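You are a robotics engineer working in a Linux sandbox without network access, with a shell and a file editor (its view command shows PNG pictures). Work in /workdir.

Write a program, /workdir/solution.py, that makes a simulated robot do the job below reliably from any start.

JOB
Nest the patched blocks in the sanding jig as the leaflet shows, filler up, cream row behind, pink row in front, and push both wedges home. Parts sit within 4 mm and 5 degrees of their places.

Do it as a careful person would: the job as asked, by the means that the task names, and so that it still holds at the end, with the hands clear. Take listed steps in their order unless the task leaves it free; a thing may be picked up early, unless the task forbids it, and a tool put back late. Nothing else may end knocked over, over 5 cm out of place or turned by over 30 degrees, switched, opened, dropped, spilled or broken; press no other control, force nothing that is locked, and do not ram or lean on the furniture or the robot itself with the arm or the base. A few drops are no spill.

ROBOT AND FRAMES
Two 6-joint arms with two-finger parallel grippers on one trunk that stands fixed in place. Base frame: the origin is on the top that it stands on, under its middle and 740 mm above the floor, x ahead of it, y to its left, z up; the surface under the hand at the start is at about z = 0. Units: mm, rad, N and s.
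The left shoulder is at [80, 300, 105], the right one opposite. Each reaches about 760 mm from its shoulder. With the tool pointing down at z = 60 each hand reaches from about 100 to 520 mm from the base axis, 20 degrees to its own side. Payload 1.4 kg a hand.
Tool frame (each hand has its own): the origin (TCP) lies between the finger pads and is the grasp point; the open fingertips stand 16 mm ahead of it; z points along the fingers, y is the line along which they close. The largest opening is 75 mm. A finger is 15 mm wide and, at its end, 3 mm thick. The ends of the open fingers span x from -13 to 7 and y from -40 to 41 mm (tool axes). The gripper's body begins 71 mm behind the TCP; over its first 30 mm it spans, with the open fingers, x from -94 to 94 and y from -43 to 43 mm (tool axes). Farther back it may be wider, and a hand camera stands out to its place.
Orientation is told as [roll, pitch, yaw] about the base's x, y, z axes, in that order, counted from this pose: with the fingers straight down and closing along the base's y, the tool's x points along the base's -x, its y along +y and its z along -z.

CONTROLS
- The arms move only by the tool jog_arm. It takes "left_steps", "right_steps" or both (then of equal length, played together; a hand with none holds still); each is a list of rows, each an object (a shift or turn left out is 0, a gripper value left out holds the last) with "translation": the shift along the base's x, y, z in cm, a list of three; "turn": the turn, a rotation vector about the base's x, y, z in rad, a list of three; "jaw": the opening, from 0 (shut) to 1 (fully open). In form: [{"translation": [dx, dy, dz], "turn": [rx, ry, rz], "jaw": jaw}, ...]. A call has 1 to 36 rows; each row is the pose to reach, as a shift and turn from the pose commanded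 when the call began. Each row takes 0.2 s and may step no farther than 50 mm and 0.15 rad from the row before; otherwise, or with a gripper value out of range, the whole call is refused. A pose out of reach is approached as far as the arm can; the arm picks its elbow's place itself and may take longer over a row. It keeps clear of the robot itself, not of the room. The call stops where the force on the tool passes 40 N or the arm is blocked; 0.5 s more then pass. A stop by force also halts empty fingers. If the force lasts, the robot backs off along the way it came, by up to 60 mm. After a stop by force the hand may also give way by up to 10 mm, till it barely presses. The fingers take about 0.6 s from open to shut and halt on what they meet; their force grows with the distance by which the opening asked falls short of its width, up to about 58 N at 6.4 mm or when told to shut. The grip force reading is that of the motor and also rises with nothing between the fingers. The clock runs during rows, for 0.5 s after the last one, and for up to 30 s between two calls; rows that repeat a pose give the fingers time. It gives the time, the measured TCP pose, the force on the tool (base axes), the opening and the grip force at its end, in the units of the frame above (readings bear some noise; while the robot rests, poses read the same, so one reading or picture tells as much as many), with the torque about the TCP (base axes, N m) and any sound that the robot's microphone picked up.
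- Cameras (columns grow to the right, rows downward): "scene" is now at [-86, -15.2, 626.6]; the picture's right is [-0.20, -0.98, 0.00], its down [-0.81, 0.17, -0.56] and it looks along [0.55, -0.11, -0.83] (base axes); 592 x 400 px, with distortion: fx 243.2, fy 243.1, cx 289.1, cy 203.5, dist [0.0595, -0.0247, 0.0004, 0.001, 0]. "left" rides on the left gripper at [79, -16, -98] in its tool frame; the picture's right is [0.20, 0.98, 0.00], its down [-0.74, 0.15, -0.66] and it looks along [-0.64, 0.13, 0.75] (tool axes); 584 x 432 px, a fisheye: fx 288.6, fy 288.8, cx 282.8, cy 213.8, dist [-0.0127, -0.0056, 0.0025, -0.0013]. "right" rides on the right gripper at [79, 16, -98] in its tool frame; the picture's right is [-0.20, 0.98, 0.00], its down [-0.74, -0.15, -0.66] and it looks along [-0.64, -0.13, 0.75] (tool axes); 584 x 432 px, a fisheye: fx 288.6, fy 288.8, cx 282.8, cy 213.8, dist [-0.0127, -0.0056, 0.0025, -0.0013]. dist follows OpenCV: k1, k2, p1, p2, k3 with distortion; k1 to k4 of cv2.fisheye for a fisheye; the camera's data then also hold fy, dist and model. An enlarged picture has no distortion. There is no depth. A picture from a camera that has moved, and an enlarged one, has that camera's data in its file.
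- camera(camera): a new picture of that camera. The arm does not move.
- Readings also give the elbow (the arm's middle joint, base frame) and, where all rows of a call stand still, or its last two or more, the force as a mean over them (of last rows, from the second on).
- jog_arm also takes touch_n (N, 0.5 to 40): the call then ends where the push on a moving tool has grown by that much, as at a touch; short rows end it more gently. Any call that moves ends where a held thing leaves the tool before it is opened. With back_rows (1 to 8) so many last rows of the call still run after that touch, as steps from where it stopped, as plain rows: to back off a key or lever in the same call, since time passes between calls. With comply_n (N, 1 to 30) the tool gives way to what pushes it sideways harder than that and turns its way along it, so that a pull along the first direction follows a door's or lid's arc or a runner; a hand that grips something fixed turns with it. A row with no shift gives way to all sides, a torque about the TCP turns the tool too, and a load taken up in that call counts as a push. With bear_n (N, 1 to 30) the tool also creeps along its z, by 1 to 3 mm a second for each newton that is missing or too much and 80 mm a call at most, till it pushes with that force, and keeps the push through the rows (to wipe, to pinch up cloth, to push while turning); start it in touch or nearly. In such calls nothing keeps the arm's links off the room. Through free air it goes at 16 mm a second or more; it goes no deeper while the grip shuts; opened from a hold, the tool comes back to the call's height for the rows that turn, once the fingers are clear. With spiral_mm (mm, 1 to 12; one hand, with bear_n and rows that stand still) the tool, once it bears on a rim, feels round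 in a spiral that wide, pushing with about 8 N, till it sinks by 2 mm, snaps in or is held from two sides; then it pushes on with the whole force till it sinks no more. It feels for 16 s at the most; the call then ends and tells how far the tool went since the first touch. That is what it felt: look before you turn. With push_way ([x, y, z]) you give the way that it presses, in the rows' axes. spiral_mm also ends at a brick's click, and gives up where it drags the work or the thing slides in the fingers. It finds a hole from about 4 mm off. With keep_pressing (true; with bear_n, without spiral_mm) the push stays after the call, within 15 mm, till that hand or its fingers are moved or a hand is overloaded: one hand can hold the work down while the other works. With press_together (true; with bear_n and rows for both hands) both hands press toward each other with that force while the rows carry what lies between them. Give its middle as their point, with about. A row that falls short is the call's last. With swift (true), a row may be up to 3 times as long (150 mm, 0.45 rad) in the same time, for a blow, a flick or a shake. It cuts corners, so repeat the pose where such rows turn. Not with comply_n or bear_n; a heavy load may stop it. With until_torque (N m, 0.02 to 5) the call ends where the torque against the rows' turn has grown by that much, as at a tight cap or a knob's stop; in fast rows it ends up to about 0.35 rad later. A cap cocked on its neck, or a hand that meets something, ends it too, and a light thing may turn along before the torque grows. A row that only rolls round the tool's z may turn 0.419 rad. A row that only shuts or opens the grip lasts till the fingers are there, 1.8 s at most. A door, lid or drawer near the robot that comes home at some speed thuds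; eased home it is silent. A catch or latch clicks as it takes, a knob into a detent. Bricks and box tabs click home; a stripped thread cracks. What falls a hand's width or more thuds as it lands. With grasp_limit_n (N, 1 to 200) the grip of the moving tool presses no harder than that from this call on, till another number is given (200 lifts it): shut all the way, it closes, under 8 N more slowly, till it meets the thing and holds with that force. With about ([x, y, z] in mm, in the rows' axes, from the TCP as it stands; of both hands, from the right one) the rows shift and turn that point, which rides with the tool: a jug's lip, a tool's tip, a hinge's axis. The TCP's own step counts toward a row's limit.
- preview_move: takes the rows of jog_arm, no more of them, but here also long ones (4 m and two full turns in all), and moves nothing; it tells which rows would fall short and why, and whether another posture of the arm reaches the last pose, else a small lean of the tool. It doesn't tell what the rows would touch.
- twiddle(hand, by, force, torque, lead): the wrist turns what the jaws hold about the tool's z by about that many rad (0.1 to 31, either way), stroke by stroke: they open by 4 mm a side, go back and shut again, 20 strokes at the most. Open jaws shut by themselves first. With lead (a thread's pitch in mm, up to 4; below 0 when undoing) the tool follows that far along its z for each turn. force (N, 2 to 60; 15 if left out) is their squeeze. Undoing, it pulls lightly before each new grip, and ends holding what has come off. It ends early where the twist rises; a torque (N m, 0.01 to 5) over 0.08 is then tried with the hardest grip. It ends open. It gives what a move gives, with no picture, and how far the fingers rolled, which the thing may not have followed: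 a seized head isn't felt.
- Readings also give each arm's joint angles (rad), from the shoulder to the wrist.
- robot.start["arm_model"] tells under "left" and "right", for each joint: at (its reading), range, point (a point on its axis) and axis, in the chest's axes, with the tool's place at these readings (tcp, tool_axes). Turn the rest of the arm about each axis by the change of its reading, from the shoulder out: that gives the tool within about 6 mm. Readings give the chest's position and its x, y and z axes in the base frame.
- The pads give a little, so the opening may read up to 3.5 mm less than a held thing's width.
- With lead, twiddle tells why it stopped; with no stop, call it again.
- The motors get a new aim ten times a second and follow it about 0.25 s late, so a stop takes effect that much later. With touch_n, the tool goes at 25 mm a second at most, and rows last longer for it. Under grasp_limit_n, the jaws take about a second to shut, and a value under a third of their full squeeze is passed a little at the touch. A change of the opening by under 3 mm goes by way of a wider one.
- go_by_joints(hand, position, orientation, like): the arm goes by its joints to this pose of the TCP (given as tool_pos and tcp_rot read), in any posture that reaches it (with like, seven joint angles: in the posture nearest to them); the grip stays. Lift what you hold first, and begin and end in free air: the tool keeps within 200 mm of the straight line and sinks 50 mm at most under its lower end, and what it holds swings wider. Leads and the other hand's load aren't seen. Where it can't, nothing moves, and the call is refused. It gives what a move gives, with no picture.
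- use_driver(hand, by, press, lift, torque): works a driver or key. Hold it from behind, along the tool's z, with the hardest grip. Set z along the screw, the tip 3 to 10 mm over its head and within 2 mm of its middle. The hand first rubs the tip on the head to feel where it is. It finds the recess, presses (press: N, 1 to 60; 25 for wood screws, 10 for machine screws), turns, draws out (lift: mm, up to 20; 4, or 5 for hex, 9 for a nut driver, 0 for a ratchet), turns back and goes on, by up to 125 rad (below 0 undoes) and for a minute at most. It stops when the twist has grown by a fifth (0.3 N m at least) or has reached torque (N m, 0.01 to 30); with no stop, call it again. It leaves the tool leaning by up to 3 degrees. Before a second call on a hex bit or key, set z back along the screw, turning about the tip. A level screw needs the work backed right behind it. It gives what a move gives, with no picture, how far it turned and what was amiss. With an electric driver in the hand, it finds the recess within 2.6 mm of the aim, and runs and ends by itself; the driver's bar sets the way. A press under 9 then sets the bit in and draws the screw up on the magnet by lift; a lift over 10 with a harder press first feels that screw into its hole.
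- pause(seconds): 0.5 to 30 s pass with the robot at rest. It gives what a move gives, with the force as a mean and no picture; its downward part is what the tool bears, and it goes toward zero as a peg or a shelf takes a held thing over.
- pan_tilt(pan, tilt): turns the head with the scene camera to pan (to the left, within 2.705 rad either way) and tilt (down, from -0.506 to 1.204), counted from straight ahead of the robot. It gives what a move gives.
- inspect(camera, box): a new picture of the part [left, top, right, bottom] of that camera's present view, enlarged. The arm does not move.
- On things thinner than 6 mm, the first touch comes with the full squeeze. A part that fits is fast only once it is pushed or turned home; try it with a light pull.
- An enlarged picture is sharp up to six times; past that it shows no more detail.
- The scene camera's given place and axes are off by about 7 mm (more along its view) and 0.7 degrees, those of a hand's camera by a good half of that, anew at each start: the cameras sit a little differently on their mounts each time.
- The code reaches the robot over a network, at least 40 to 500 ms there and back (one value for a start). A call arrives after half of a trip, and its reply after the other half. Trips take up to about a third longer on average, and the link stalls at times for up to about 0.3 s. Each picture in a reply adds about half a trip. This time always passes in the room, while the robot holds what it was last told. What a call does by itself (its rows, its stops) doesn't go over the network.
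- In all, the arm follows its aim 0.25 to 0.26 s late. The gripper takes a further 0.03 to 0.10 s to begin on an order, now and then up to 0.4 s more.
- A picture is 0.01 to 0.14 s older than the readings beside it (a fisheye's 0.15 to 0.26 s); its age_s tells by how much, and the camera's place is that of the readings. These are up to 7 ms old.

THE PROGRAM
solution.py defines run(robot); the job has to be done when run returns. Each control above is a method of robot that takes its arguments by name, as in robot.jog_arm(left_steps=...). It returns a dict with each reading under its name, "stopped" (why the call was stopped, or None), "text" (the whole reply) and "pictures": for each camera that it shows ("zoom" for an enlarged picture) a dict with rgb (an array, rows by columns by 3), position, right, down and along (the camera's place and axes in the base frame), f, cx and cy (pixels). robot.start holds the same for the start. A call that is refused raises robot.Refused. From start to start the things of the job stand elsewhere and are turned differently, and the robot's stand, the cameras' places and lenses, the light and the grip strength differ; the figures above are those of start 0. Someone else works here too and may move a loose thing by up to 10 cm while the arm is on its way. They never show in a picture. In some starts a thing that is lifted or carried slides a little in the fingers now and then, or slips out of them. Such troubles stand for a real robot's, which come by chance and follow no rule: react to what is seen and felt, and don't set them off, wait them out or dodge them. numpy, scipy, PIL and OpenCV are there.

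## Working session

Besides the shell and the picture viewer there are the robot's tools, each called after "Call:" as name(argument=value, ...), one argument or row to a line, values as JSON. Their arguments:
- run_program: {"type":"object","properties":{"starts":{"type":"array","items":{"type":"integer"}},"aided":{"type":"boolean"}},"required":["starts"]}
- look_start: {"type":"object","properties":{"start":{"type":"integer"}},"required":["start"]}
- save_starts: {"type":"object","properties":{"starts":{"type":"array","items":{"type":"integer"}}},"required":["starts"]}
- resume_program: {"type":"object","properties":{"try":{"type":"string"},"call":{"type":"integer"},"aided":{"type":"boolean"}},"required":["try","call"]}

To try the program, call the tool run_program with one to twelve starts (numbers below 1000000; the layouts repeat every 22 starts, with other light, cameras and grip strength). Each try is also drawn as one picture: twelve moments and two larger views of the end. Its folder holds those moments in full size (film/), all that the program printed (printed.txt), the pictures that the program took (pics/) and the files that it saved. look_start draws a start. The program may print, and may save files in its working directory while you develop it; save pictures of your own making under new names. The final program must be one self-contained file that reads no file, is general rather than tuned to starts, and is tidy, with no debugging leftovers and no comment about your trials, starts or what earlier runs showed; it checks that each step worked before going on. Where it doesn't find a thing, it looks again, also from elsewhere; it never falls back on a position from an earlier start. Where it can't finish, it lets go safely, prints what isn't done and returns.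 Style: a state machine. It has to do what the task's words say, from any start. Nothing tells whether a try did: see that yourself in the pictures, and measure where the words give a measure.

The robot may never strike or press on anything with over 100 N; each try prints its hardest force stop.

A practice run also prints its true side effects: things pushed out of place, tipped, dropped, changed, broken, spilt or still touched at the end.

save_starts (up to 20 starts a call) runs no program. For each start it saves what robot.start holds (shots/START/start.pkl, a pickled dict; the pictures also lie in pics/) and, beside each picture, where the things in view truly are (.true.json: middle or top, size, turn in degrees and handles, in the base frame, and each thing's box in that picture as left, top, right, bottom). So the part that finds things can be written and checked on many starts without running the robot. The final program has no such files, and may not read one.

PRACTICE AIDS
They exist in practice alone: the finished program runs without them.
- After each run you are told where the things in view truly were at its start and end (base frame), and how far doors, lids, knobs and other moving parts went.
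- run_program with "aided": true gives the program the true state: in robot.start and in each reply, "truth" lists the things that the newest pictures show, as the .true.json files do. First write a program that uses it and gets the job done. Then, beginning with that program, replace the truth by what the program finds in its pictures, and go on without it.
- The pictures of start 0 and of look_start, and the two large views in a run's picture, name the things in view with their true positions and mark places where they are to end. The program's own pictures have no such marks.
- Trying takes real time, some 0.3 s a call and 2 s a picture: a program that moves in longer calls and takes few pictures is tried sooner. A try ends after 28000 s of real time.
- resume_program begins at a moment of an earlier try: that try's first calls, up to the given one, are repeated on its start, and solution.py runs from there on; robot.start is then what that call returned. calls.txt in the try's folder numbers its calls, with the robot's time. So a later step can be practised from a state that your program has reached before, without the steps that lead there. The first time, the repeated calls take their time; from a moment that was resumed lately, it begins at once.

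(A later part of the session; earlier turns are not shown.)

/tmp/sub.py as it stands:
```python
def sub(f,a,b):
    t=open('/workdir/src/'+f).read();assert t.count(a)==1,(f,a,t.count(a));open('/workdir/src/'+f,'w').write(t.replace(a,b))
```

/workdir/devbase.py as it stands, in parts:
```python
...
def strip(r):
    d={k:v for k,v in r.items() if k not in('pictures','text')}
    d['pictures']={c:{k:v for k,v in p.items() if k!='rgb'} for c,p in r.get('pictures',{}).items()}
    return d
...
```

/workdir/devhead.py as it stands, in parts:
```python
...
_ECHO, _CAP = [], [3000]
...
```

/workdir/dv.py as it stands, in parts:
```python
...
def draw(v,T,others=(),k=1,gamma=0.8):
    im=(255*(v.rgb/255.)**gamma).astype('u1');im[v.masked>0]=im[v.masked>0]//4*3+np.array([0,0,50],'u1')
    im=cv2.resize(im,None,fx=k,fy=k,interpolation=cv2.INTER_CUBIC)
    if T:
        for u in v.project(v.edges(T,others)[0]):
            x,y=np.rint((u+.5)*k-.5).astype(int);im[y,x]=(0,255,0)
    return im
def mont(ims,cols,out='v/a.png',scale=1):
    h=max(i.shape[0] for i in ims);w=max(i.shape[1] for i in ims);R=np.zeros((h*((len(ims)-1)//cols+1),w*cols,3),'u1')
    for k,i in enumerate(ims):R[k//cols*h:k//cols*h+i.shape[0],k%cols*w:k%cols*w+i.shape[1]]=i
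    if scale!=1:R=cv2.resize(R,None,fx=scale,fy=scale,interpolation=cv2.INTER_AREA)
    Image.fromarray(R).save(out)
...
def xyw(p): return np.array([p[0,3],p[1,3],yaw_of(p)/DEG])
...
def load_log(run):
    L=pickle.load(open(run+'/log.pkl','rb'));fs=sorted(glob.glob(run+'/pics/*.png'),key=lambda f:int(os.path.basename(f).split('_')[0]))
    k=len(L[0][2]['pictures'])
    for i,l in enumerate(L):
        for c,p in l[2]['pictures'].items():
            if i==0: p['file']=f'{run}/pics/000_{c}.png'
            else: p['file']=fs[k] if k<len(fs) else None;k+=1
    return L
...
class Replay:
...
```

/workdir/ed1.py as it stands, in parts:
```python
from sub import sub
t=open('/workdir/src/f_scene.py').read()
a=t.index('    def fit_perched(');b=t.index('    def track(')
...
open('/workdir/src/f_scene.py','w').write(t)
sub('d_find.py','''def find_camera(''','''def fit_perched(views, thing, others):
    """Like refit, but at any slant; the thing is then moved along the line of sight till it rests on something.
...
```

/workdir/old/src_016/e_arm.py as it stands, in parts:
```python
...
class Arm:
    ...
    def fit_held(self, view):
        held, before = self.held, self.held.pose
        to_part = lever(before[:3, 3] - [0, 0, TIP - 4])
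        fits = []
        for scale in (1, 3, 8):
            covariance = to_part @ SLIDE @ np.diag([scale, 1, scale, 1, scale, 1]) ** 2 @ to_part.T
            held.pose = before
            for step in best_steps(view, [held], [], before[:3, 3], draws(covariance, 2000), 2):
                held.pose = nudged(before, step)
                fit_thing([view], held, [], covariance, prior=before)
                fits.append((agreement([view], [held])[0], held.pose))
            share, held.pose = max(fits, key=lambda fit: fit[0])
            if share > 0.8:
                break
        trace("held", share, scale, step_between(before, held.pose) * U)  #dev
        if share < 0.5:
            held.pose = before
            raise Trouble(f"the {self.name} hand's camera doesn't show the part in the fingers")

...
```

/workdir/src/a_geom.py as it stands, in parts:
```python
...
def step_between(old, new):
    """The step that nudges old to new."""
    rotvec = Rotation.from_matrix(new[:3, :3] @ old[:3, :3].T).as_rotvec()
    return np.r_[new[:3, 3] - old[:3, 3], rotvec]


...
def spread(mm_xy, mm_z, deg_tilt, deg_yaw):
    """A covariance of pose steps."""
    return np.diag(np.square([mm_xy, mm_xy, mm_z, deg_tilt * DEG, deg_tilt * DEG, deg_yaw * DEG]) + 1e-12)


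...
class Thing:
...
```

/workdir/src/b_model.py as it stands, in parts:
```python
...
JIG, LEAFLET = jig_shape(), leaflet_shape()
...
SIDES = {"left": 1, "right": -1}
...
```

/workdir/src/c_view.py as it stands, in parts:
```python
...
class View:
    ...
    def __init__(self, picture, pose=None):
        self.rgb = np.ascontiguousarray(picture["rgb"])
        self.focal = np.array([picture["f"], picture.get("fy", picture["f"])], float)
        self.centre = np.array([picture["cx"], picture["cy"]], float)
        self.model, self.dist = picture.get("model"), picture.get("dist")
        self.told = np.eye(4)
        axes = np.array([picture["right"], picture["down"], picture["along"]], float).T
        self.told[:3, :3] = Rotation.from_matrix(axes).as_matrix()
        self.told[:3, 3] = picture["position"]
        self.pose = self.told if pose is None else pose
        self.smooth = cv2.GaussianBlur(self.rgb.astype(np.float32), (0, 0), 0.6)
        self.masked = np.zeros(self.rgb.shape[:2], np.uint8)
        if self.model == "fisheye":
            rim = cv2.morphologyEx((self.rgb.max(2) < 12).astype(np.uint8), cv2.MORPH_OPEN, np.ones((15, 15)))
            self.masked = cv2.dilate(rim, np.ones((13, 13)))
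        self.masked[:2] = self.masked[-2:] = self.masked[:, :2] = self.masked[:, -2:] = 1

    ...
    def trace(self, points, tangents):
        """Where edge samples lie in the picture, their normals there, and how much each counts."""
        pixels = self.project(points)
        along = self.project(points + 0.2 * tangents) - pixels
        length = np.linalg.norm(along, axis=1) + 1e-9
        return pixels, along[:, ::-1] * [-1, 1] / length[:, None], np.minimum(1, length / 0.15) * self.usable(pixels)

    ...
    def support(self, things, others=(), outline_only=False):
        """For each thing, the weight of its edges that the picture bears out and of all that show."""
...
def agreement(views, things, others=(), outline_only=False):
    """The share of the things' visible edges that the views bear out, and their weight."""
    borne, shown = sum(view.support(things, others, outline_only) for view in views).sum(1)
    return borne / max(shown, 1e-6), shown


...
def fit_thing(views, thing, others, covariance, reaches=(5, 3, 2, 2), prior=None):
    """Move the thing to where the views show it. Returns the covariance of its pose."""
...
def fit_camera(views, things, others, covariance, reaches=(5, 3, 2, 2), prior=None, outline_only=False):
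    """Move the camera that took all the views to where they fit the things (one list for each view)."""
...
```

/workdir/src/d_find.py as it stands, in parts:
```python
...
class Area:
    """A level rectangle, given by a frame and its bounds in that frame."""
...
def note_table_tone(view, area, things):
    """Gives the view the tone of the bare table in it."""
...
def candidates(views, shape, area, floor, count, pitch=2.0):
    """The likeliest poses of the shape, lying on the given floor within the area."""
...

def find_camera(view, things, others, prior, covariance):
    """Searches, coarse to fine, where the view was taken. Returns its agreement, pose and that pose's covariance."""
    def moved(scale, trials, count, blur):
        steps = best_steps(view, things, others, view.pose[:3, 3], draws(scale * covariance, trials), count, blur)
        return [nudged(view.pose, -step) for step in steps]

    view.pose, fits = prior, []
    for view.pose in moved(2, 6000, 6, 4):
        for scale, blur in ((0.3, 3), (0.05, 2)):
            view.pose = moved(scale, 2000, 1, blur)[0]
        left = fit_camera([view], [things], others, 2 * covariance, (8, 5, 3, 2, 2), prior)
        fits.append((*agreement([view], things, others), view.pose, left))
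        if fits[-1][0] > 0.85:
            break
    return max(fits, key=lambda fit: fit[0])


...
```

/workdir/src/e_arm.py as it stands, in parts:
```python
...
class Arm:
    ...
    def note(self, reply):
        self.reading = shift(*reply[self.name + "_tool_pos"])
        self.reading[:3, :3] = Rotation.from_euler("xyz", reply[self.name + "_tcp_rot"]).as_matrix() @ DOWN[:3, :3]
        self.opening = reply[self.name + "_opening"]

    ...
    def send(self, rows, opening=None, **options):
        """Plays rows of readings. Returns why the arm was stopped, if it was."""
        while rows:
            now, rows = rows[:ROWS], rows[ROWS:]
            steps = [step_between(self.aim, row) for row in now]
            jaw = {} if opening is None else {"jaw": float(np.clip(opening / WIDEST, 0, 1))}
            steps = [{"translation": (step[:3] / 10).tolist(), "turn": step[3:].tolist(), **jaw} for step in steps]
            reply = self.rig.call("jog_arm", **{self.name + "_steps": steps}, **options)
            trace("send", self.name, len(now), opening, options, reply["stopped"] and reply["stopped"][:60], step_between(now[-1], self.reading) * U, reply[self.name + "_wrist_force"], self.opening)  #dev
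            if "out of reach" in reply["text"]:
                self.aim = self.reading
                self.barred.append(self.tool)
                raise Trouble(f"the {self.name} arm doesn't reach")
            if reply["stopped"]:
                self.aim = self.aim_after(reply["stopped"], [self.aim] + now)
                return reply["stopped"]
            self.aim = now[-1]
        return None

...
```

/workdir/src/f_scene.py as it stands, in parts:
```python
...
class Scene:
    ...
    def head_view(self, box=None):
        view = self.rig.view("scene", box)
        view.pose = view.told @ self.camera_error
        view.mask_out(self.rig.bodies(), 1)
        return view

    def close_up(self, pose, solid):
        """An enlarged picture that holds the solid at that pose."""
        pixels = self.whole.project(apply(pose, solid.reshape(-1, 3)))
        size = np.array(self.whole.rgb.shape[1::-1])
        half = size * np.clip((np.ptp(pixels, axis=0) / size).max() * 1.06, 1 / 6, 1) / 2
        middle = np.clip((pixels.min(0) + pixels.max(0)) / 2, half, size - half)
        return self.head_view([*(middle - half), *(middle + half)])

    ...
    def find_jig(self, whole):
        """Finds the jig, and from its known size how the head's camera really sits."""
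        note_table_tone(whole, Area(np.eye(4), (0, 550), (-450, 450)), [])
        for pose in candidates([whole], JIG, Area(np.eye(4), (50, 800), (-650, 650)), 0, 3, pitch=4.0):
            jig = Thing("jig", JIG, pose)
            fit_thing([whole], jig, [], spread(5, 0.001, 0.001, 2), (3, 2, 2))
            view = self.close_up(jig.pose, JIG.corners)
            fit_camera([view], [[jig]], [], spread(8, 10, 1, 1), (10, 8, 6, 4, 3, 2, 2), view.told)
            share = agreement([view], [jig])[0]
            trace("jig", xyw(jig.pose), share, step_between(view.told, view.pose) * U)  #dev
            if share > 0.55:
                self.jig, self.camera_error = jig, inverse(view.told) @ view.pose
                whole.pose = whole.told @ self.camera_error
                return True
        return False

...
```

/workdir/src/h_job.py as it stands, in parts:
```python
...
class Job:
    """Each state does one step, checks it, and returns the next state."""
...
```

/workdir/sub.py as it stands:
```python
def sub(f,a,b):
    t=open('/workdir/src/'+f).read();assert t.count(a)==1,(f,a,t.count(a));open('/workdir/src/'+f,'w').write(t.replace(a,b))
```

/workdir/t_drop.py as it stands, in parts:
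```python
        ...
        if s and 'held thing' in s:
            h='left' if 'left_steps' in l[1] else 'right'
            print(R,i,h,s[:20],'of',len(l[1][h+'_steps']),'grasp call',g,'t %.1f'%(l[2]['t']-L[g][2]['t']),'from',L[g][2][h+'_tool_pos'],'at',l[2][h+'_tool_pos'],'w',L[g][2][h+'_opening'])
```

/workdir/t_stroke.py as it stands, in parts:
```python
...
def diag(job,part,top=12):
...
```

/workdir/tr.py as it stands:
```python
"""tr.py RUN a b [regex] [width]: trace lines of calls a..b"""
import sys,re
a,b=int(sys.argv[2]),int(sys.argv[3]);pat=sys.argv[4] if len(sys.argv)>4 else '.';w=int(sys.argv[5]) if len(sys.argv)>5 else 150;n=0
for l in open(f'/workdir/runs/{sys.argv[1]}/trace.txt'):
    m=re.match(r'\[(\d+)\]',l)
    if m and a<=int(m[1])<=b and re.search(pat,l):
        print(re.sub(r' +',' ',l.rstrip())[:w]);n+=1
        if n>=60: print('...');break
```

```bash
cd /workdir && cat > t_jig2.py <<'E'
from dv import *
for run in sys.argv[1:]:
    R=Replay('runs/'+run);job=Job(R)
    L=R.L
    k=[i for i,l in enumerate(L) if l[0]=='camera' and l[1]['camera']=='scene'][0]
    R.k=k-1
    for a in job.rig.arms: a.note([l[2] for l in L[:k] if 'left_tool_pos' in l[2]][-1])
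    sc=job.scene;whole=sc.whole=sc.head_view()
    note_table_tone(whole, Area(np.eye(4), (0, 550), (-450, 450)), [])
    pose=candidates([whole], JIG, Area(np.eye(4), (50, 800), (-650, 650)), 0, 3, pitch=4.0)[0]
    jig=Thing('jig',JIG,pose);print(xyw(pose))
    fit_thing([whole], jig, [], spread(5, 0.001, 0.001, 2), (3, 2, 2));print(xyw(jig.pose),agreement([whole],[jig]))
    view=sc.close_up(jig.pose,JIG.corners)
    fit_camera([view], [[jig]], [], spread(8, 10, 1, 1), (10, 8, 6, 4, 3, 2, 2), view.told)
    print(run,agreement([view],[jig]),step_between(view.told,view.pose)*U)
    a=draw(view,[jig])
    s,n,view.pose,left=find_camera(view,[jig],[],view.told,spread(6,7,0.7,0.7))
    print('  ',s,n,step_between(view.told,view.pose)*U,np.sqrt(np.diag(left))*U)
    mont([a,draw(view,[jig]),draw(whole,[jig])],3)
E
python3 t_jig2.py 019_start15 019_start22 019_start41
```

```text
[514.    66.   -44.89]
[515.23  65.49 -44.89] (np.float64(0.8165062981618392), np.float64(270.6848779405641))
019_start15 (np.float64(0.9913700288450201), np.float64(758.2339173233048)) [-14.2    7.73  16.01  -0.43   0.    -0.23]
   0.9900510845270777 758.233914317529 [-14.23   7.76  16.    -0.43  -0.    -0.23] [0.8  1.05 1.45 0.07 0.1  0.05]
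[474.   -42.     1.51]
[474.01 -42.14   1.68] (np.float64(0.8562017603977752), np.float64(303.0575523905264))
019_start22 (np.float64(0.9988007994670217), np.float64(750.500000000002)) [-11.09  -9.16   4.69   0.68  -0.44   0.53]
   0.9988007994670217 750.500000000002 [-11.1   -9.2    4.68   0.68  -0.44   0.53] [0.65 1.26 0.78 0.07 0.07 0.06]
[522.   -46.    45.45]
[522.41 -44.94  45.27] (np.float64(0.7376027014330921), np.float64(318.92110043362345))
019_start41 (np.float64(0.7542524526058909), np.float64(780.6010914177998)) [  7.62  23.97 -13.17  -1.5   -0.28  -0.74]
   0.9961597249772356 781.1940504824643 [ 16.79  -2.29 -14.26   0.29   0.26   0.37] [0.65 0.97 1.3  0.07 0.09 0.05]
```

View /workdir/v/a.png

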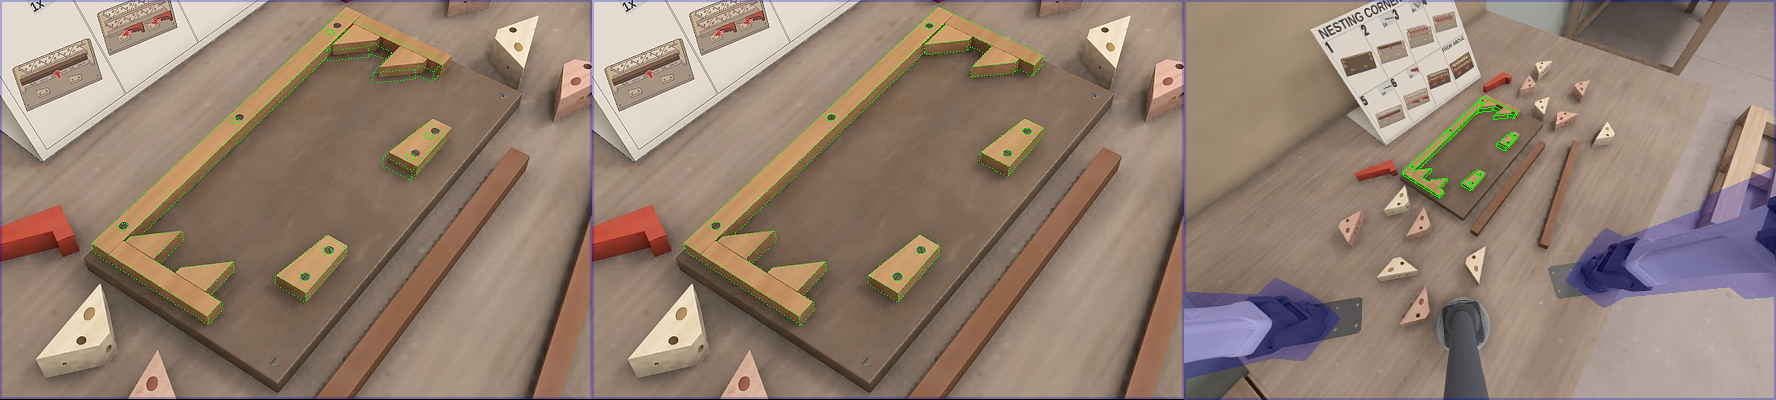

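```bash
cd /workdir && python3 - <<'E'
from sub import sub
sub('d_find.py','def find_camera(view, things, others, prior, covariance):','def find_camera(view, things, others, prior, covariance, enough=0.85):')
sub('d_find.py','        if fits[-1][0] > 0.85:\n','        if fits[-1][0] > enough:\n')
sub('f_scene.py','''            fit_camera([view], [[jig]], [], spread(8, 10, 1, 1), (10, 8, 6, 4, 3, 2, 2), view.told)
            share = agreement([view], [jig])[0]
''','''            share, _, view.pose, _ = find_camera(view, [jig], [], view.told, spread(7, 8, 0.7, 0.7), enough=0.97)
''')
sub('f_scene.py','''            if share > 0.55:
                self.jig''','''            if share > 0.8:
                self.jig''')
E
cat > t_jig2.py <<'E'
from dv import *
for run in sorted(glob.glob('runs/01[5-9]_*')):
    if not os.path.exists(run+'/log.pkl') or '018' in run: continue
    R=Replay(run);job=Job(R)
    L=R.L
    k=[i for i,l in enumerate(L) if l[0]=='camera' and l[1]['camera']=='scene'][0]
    R.k=k-1
    for a in job.rig.arms: a.note([l[2] for l in L[:k] if 'left_tool_pos' in l[2]][-1])
    sc=job.scene;whole=sc.whole=sc.head_view()
    print(run[5:],end=' ');sc.find_jig(whole)
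E
python3 t_jig2.py | awk '{print $1, $0}' | sed -E 's/^(\S+) .*\] ([01]\.[0-9]+) \[.*/\1:\2/' | tr '\n' ' '; python3 tr.py 019_start16 75 94 "locate|track cream \[ ?-[56]|send" 170;  python3 tr.py 019_start16 209 212 "locate|track cream \[ ?-1[23]|send" 170; python3 tr.py 019_start38 272 275 "locate|track pink \[ ?-[789]|send" 170
```

```text
015_start0:1.00 015_start10:0.99 015_start15:0.99 015_start19:0.99 015_start2:0.99 015_start5:1.00 015_start7:0.99 016_start1:1.00 016_start11:0.99 016_start12:0.99 016_start13:1.00 016_start15:0.99 016_start16:0.99 016_start3:0.99 016_start4:1.00 016_start5:1.00 016_start6:1.00 016_start8:0.99 016_start9:0.99 017_start11:1.00 017_start12:0.99 017_start14:0.99 017_start15:0.99 017_start16:0.99 017_start17:0.99 017_start18:1.00 017_start19:0.99 017_start5:1.00 017_start6:1.00 017_start8:0.99 017_start9:0.99 019_start15:0.99 019_start16:0.99 019_start19:0.99 019_start22:1.00 019_start23:0.99 019_start32:1.00 019_start37:0.99 019_start38:0.98 019_start41:1.00 019_start9:0.99 [75] locate left 0.95 738.47 [-0.11 -0.21 -0.06 0.05 -0.09 0.13] exp [1.06 1.02 0.67] left [0.18 0.18 0.18 0.04 0.04 0.04]
[76] send left 32 0 {} None [ 0.3 -0.2 2.87 -0.09 0.2 -0.24] [4.2, 0.7, 1.1] 0.90
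[77] locate left 0.89 261.87 [ 7.1 2.67 24.26 -0.32 -3.13 -0.22] exp [10.18 17.06 14.42] left [0.92 1.04 0.93 0.31 0.33 0.11]
[77] track cream [-61.88 291.07 105.17] [-0.37 0.92 -0.51] 0.99 77.28
[78] send left 5 None {} None [ 1. 0.58 1.89 -0.04 -0.37 -0.01] [-2.1, -0.1, 0.7] 0.90
[79] locate left 0.95 213.37 [ -9.66 -1.53 -23.99 0.11 3. 0.25] exp [10.24 16.93 14.21] left [0.38 0.38 0.23 0.17 0.13 0.05]
[79] track cream [-61.28 290.55 106.61] [ 0.06 -0.79 1.44] 0.97 29.10
[80] send left 7 None {} None [ 2.09 -0.06 -2.95 -0.11 -0.01 0.06] [2.7, 0.3, -1.1] 0.90
[81] send left 34 0.90 {} None [ 1.3 -0.77 -0.06 0.02 -0.43 0.07] [-2.1, 2.6, 1.6] 0.90
[91] send left 36 0 {} None [-1.73 0.05 1.14 0.02 0.39 0.4 ] [-8.8, 0.9, -1.8] 0.90
[92] send left 4 0 {} None [-3.11 0.09 0.53 0.03 0.41 0.4 ] [-4.7, -0.1, -0.4] 0.90
[93] locate left 0.97 254.52 [-0.3 -1.92 0.16 0.33 -0.12 -0.08] exp [2.39 2.39 1.79] left [0.71 0.45 0.49 0.14 0.18 0.13]
[93] track cream [-62.66 292.09 105.29] [-0.2 2.2 -0.38] 0.09 144.70
[94] send left 8 None {} None [ 0.76 -0.91 -4.08 0.11 0.09 -0.23] [-1.0, 0.7, -1.5] 0.90
[209] locate left 0.99 312.25 [ 0.5 -0.71 -0.26 0.11 -0.08 -0.04] exp [1.02 0.99 0.68] left [0.18 0.38 0.24 0.12 0.08 0.07]
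[210] send left 36 0 {} None [-0.14 0.85 2.98 -0.23 -0.14 0.16] [0.8, -0.5, 0.7] 0.70
[211] locate left 0.00 5.10 [-0. -0. -0. -0. 0. 0.] exp [1.07 1.05 0.83] left [1.54 1.63 1.32 0.31 0.35 0.31]
[211] track cream [-137.98 439.63 -103.91] [-5.41 3.75 0.31] 0.53 124.90
[212] send left 7 None {} None [ 1.8 -0.57 -1.13 0.11 -0.51 -0.12] [3.7, 1.0, -1.1] 0.70
[272] locate left 0.99 501.70 [ 0.1 -0.89 -0.48 0.08 -0.01 0.04] exp [0.93 0.93 0.62] left [0.18 0.2 0.2 0.06 0.06 0.04]
[273] send left 30 0 {} None [ 0.81 0.64 5.6 0.02 -0.37 0.15] [1.1, -1.1, 1.8] 0.00
[274] locate left 0.00 0.00 [ 0. 0. 0. -0. -0. -0.] exp [1.02 0.99 0.8 ] left [1.49 1.5 1.26 0.29 0.34 0.3 ]
[274] track pink [ -90.42 425.75 -167.7 ] [-9.94 2.92 -0.36] 0.52 120.70
[275] send left 9 None {} None [ 0.95 -0.15 -2.31 0.01 -0.07 -0. ] [4.2, 1.2, 0.4] 0.00
```

```bash
cd /workdir && cat t_show.py | head -30; python3 - <<'E'
from dv import *
ims=[]
for run,calls in (('019_start16',(77,93,211)),('019_start38',(274,)),('019_start19',(151,)),('019_start15',(343,))):
    L=load_log('runs/'+run)
    for c in calls:
        p=list(L[c][2]['pictures'].values())[0];ims.append(np.array(Image.open(p['file']).convert('RGB')))
mont(ims,3)
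E
```

```text
"""t_show.py run call,call,... [scale] -> v/a.png"""
from dv import *
L=load_log('runs/'+sys.argv[1]);ims=[]
for k in sys.argv[2].split(','):
    for c,p in L[int(k)][2]['pictures'].items():
        im=(255*(np.array(Image.open(p['file']).convert('RGB'))/255.)**0.8).astype('u1');cv2.putText(im,k,(5,20),0,0.6,(255,255,0),2);ims.append(im)
mont(ims,int(sys.argv[3]) if len(sys.argv)>3 else 2)
```

View /workdir/v/a.png

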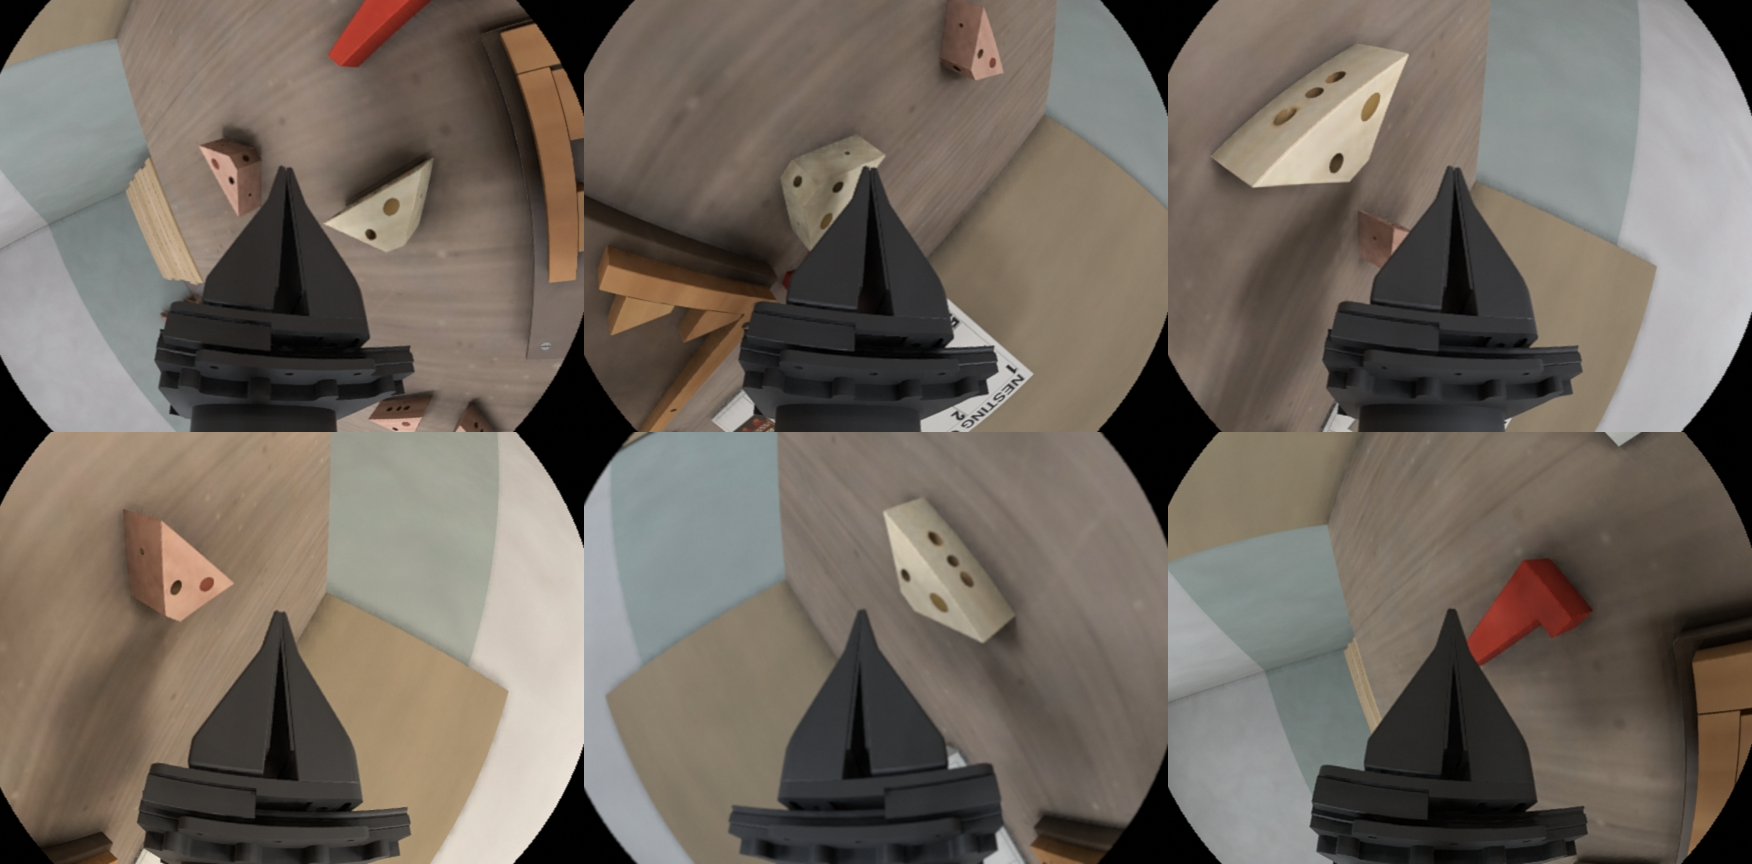

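```bash
cd /workdir && cat t_state.py; cat > t_x.py <<'E'
import os
os.environ['SRC']='/workdir/old/src_019'
from dv import *
import e_arm
devhead._ECHO.clear()
R=Replay('runs/019_start16',77);job=Job(R)
ims=[]
of=e_arm.find_camera
def fc(view,things,others,prior,cov):
    r=of(view,things,others,prior,cov)
    if R.k==77:
        p=view.pose;view.pose=prior
        if not ims: ims.append(draw(view,things,others))
        view.pose=r[2];ims.append(draw(view,things,others));print(r[0],r[1],step_between(prior,r[2])*U,view.support(things,others).round().tolist());view.pose=p
    return r
e_arm.find_camera=fc
try: job.run()
except End: pass
mont(ims,3)
E
python3 t_x.py
```

```text
"""t_state.py RUN call : replays up to the call (SRC= for old sources) and pickles the state"""
from dv import *
devhead._ECHO.clear()
def dump(job,name):
    sc=job.scene;th=lambda t:t and (t.kind,t.pose.copy())
    d=dict(jig=sc.jig.pose,leaflet=sc.leaflet and sc.leaflet.pose,parts=[th(p) for p in sc.parts],camera_error=sc.camera_error,
      arms=[{k:(th(v) if k=='held' else v) for k,v in vars(a).items() if k!='rig'} for a in job.rig.arms],
      move=job.move and dict(arm=job.move.arm.name,part=th(job.move.part),place=job.move.place and job.move.place.name,goal=getattr(job.move,'goal',None),grip=getattr(job.move,'grip',None) and vars(job.move.grip)))
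    pickle.dump(d,open(f'st/{name}.pkl','wb'))
def restore(name):
    d=pickle.load(open(f'st/{name}.pkl','rb'));job=Job(R0);sc=job.scene;mk=lambda t:t and Thing(t[0],SHAPES[t[0]],t[1])
    sc.jig=Thing('jig',JIG,d['jig']);sc.leaflet=Thing('leaflet',LEAFLET,d['leaflet']);sc.parts=[mk(p) for p in d['parts']];sc.camera_error=d['camera_error']
    for a,s in zip(job.rig.arms,d['arms']): vars(a).update(s);a.held=mk(s['held'])
    m=d['move']
    if m and m['grip']:
        g=Grip.__new__(Grip);vars(g).update(m['grip']);job.move=Transfer(job.rig.arms[m['arm']=='right'],mk(m['part']),g,m['goal'],next((p for p in PLACES if p.name==m['place']),None))
    return job
if __name__=='__main__':
    os.makedirs('st',exist_ok=True)
    calls=[int(k) for k in sys.argv[2].split(',')];job=Job(Replay('runs/'+sys.argv[1],max(calls)))
    old=Rig.call
    def call(self,control,**k):
        n=len(devhead._LOG)-1
        if n in calls: dump(job,f'{sys.argv[1]}_{n}')
        return old(self,control,**k)
    Rig.call=call
    import io,contextlib
    try:
        with contextlib.redirect_stdout(io.StringIO()): job.run()
    except End: pass
    print(glob.glob(f'st/{sys.argv[1]}*'))
0.2284025017408842 259.0277744296835 [ 4.98  2.69  0.3   0.15 -0.37 -0.35] [[38.0, 0.0, 0.0, 0.0, 6.0, 0.0, 0.0, 0.0, 0.0, 0.0, 13.0, 0.0, 0.0, 0.0, 0.0, 3.0], [65.0, 0.0, 0.0, 0.0, 49.0, 0.0, 0.0, 0.0, 0.0, 0.0, 140.0, 0.0, 0.0, 0.0, 0.0, 5.0]]
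0.8886178495815552 261.8684032169824 [ 1.93  3.39 21.65 -0.32 -3.13 -0.22] [[47.0, 0.0, 0.0, 0.0, 57.0, 0.0, 0.0, 0.0, 0.0, 0.0, 128.0, 0.0, 0.0, 0.0, 0.0, 0.0], [64.0, 0.0, 0.0, 0.0, 57.0, 0.0, 0.0, 0.0, 0.0, 0.0, 134.0, 0.0, 0.0, 0.0, 0.0, 6.0]]
```

View /workdir/v/a.png

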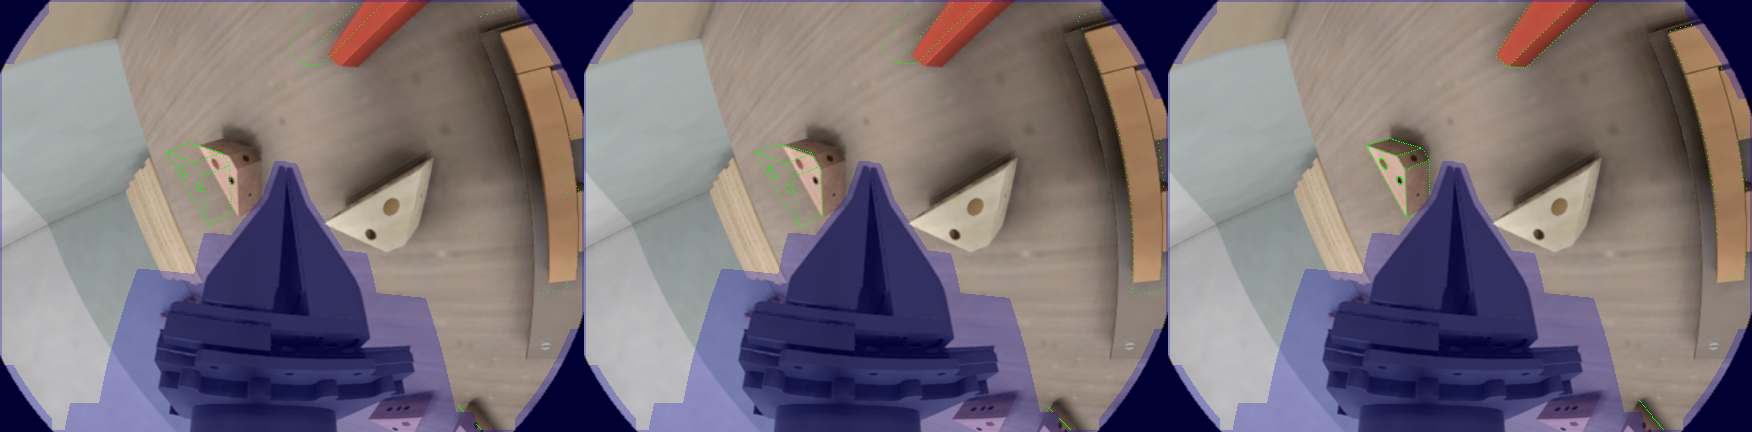

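```bash
cd /workdir && python3 - <<'E'
from dv import *
L=load_log('runs/019_start16')
for k in (75,76,77,78,79):
    n,a,r=L[k][:3];print(k,n,r.get('t'),r.get('left_tool_pos'),r.get('left_tcp_rot'),{c:(p.get('age_s'),p['position']) for c,p in r['pictures'].items()},r['text'][:150].replace('\n',' | '))
for s in L[76][1]['left_steps'][-9:]: print(np.array(s['translation'])*10,np.array(s['turn']))
import collections
ages=[]
for run in glob.glob('runs/019_*'):
    L=load_log(run)
    ages.append((run[9:],np.round(np.percentile([p['age_s'] for l in L[1:] for c,p in l[2]['pictures'].items() if c in SIDES],[0,50,100]),2).tolist(), round(float(np.median([b[2]['t']-a[2]['t'] for a,b in zip(L,L[1:]) if b[0]=='camera' and a[0]=='jog_arm' and 't' in a[2] and 't' in b[2]] or [0])),2)))
print(ages)
E
```

```text
75 camera None None None {'left': (0.17, array([354.2, 467.2, 113.3]))} taken
76 jog_arm 211.2 [716.9, 279.0, 59.4] [-0.657, 0.01, 1.557] {} t: 211.2 | left_tool_pos: [716.9, 279.0, 59.4] | left_tcp_rot: [-0.657, 0.01, 1.557] | left_wrist_force: [4.2, 0.7, 1.1] | left_torque: [-0.01, 0.04, -0.06] | l
77 camera None None None {'left': (0.169, array([668.8, 201.6, 147.4]))} taken
78 jog_arm 214.4 [708.3, 277.8, 35.0] [-0.612, 0.005, 1.556] {} t: 214.4 | left_tool_pos: [708.3, 277.8, 35.0] | left_tcp_rot: [-0.612, 0.005, 1.556] | left_wrist_force: [-2.1, -0.1, 0.7] | left_torque: [0.02, -0.04, 0.0] | 
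79 camera None None None {'left': (0.192, array([664. , 200. , 124.9]))} taken
[ 100.21 -168.07   15.2 ] [-0.87  0.03  1.56]
[ 134.87 -168.88   15.24] [-0.87  0.03  1.56]
[ 169.53 -169.7    15.31] [-0.87  0.03  1.56]
[ 204.18 -170.53   15.44] [-0.87  0.03  1.56]
[ 227.75 -171.09   15.55] [-0.87  0.03  1.56]
[ 237.45 -171.32   15.61] [-0.87  0.03  1.56]
[ 243.26 -171.42    0.4 ] [-0.87  0.02  1.56]
[ 247.33 -171.49  -10.24] [-0.87  0.02  1.56]
[ 247.33 -171.49  -10.24] [-0.87  0.02  1.56]
[('start19', [0.17, 0.21, 0.22], 0.0), ('start9', [0.15, 0.18, 0.21], 0.0), ('start23', [0.16, 0.19, 0.21], 0.0), ('start22', [0.15, 0.18, 0.2], 0.0), ('start41', [0.2, 0.22, 0.24], 0.0), ('start37', [0.15, 0.17, 0.19], 0.0), ('start38', [0.16, 0.24, 0.26], 0.0), ('start32', [0.15, 0.2, 0.22], 0.0), ('start16', [0.17, 0.19, 0.2], 0.0), ('start15', [0.18, 0.23, 0.25], 0.0)]
```

```bash
cd /workdir && python3 - <<'E'
import re,glob,numpy as np
n=0
for f in sorted(glob.glob('runs/01[679]_*/trace.txt')):
    if 'start41' in f: continue
    for l in open(f):
        m=re.match(r'\[(\d+)\] locate (\w+) (\S+) (\S+) \[(.*?)\] exp \[(.*?)\]',l)
        if m and int(m[1])>40:
            n+=1;v=np.array(m[5].split(),float)
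            if np.linalg.norm(v[:3])>7 and float(m[3])>0.5: print(f[5:16],re.sub(' +',' ',l[:110].strip()))
print(n)
E
```

```text
016_start12 [227] locate right 0.97 572.64 [ 1.84 -3. -7.74 -0.99 -0.74 0.2 ] exp [1.87 2.13 1.18] left [0.7 0.33 0.49
016_start15 [116] locate left 0.57 102.80 [ 6.77 11.94 16.08 1.45 -1.6 -0.07] exp [3.25 2.91 2.58] left [1.46 1.37 1.58
016_start4/ [230] locate left 0.78 742.52 [-10.72 7.65 4.22 0.01 -0.88 0.34] exp [11.02 13.71 9.71] left [0.64 0
016_start8/ [92] locate right 0.94 916.90 [ 5.82 9.56 7.4 1.89 -1.59 -0.21] exp [3.86 4.08 3.69] left [0.39 0.24 0.25
016_start9/ [134] locate right 0.99 93.34 [ 3.64 -9.74 0.44 -0.78 0.28 -0.01] exp [6.32 4.1 2.12] left [2.18 2.17 1.03
017_start11 [84] locate right 0.95 775.75 [-7.25 6.51 6.79 0.82 -2.44 -0.81] exp [11.19 13.09 9.23] left [0.23 0.19 0.
017_start14 [82] locate right 0.98 123.79 [-14.29 3.42 16.34 -0.38 -3.84 0.01] exp [10.74 13.93 10. ] left [2.04 4
019_start16 [77] locate left 0.89 261.87 [ 7.1 2.67 24.26 -0.32 -3.13 -0.22] exp [10.18 17.06 14.42] left [0.92 1.04 0.9
019_start16 [79] locate left 0.95 213.37 [ -9.66 -1.53 -23.99 0.11 3. 0.25] exp [10.24 16.93 14.21] left [0.38 0.
2720
```

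```bash
cd /workdir && python3 tr.py 017_start14 78 96 "locate|send|PLAN|TROUBLE|STATE" 150; echo; python3 tr.py 017_start11 80 94 "locate|send|PLAN|TROUBLE|STATE" 150
```

```text
[78] send left 5 None {} None [-0.34 -0.35 -0.73 -0.12 0.11 0.01] [-1.8, -0.9, -1.0] 49.10
[78] STATE verify
[79] locate left 0.92 571.58 [-0.24 -0.39 -0.59 0.04 0.03 0.01] exp [0.98 0.97 0.64] left [0.17 0.37 0.27 0.09 0.05 0.06]
[79] STATE choose
[79] PLAN cream block 6 from the left approach right cream [ 28.57 -415.19 159.49] [ -18. -124.65 -90. ] 51.80 [ 0.33 453.67 37.99 -0.67 0. -0.79] [ 0
[79] STATE approach
[80] send left 25 49.10 {} None [ 0.08 0.66 -0.77 -0.35 0.17 0.16] [-0.9, 0.3, 0.5] 49.10
[81] send right 30 51.80 {} None [-1.75 0.53 1.2 0.11 0.12 0.29] [0.9, 0.0, 1.7] 52.20
[82] locate right 0.98 123.79 [-14.29 3.42 16.34 -0.38 -3.84 0.01] exp [10.74 13.93 10. ] left [2.04 4.16 1.87 0.48 0.48 1.06]
[83] send right 5 None {} None [-0.08 0.12 0.58 -0.11 -0.41 -0.4 ] [-2.2, -2.5, -1.1] 52.20
[84] locate right 0.96 116.44 [-1.94 2.52 -1.12 -0.11 -0.25 0.05] exp [2.43 1.93 1.41] left [1.67 2.97 1.5 0.38 0.38 0.85]
[84] STATE grasp
[85] send right 5 51.80 {} None [-0.06 0.97 1.5 -0.02 -0.05 0.09] [0.8, 1.4, 1.7] 52.20
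[86] send right 5 None {'touch_n': 12.0} None [-1.24 0.37 0.7 -0.11 0.1 0.09] [-1.2, -0.7, 0.8] 52.20
[87] send right 3 0 {'grasp_limit_n': 40.0} None [-0.44 0.37 0.7 -0.11 0.1 0.09] [0.0, 0.8, 0.0] 35.00
[88] send right 8 None {} stopped in row 8 (right hand): the held thing left the tool; [ 0.01 0.47 -0.59 0.02 -0.18 0.1 ] [0.4, -0.8, 0.0] 0.10
[88] TROUBLE the right arm was stopped: stopped in row 8 (right hand): the held thing left the tool; the commanded pose is now the measured one
[88] STATE recover
[89] send right 7 None {} None [ 0.75 -0.3 -0.89 0.08 -0.03 -0.15] [-0.3, 0.1, -1.1] 0.10
[89] STATE survey
[90] send right 29 0.10 {} None [-0.82 -2.42 0.99 -0.23 0.58 -0.38] [-0.1, -0.2, -0.2] 0.10
[96] STATE search
[96] STATE choose
[96] PLAN cream block 6 from the left approach left cream [-143.39 -249.45 -75.43] [ -18. -124.65 -90. ] 51.80 [ -0.84 393.06 39.28 -0.46 0. -0.17] [ 
[96] STATE approach

[80] locate left 0.95 671.04 [ 0.2 -0.14 -0.39 0.03 0.11 0.08] exp [0.97 0.98 0.64] left [0.14 0.28 0.24 0.06 0.04 0.04]
[80] STATE choose
[80] PLAN cream block 6 from the left approach right cream [ -24.4 -386.81 -91.32] [ -18. -124.65 -90. ] 51.80 [ 0.41 425.11 37.99 1.14 -0. -0.79] [ 0
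[80] STATE approach
[81] send left 24 49.00 {} None [ 0.2 -3.03 -0.01 -0.02 0.01 0.14] [1.4, 0.3, -0.8] 49.00
[82] send right 36 51.80 {} None [-0.91 0.36 1.43 -0.4 0.1 -0.3 ] [0.4, -0.4, 1.0] 51.90
[83] send right 1 51.80 {} None [-1.01 0.36 1.23 -0.4 0.1 -0.3 ] [0.6, -0.1, 1.1] 51.90
[84] locate right 0.95 775.75 [-7.25 6.51 6.79 0.82 -2.44 -0.81] exp [11.19 13.09 9.23] left [0.23 0.19 0.22 0.04 0.05 0.04]
[85] send right 3 None {} None [-0.95 -1.13 0.04 -0.12 -0.1 -0.34] [-3.4, 0.5, -1.7] 51.90
[86] locate right 0.95 750.77 [-1. 2.14 -0.41 -0.13 -0.03 0.22] exp [1.28 1.28 0.9 ] left [0.23 0.18 0.21 0.04 0.05 0.04]
[86] STATE grasp
[87] send right 5 51.80 {} None [-0.85 -1.37 0.49 -0.51 0.15 -0.01] [-0.1, -0.3, 1.4] 51.90
[88] send right 5 None {'touch_n': 12.0} None [ 0.1 -0.75 -0.21 -0.4 -0.02 -0. ] [-0.7, -0.3, 1.3] 51.90
[89] send right 3 0 {'grasp_limit_n': 40.0} None [ 0.1 -0.85 -0.11 -0.4 -0.02 -0. ] [0.5, -0.6, 1.4] 35.10
[90] send right 8 None {} None [ 0.83 -1.39 -2.21 -0.4 0.15 -0.01] [-1.8, 0.1, -2.0] 35.10
[91] STATE carry
[91] TROUBLE the right arm has no free way
[91] STATE recover
[92] send right 7 None {} None [ 0.78 -0.33 -0.8 -0.11 0.17 -0.07] [-0.1, -0.1, -1.0] 35.10
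[92] PLAN None carry right cream [ -23.95 -386.73 -91.27] [ -35. -420. -90.] 51.80 [ 0.41 425.56 37.99 1.14 -0. -0.79] [ 0.35 403.24 37.99 1.23 0. -0.
[92] STATE carry
[93] send right 9 None {} None [-0.88 -0.36 1.22 -0.02 0.36 -0.23] [-0.4, -0.8, 0.2] 35.10
[93] STATE set_down
[94] locate right 0.95 603.38 [-0.05 0.18 -0.33 -0.07 -0.05 0.01] exp [1.2 1.15 0.82] left [0.27 0.3 0.27 0.04 0.05 0.05]
```

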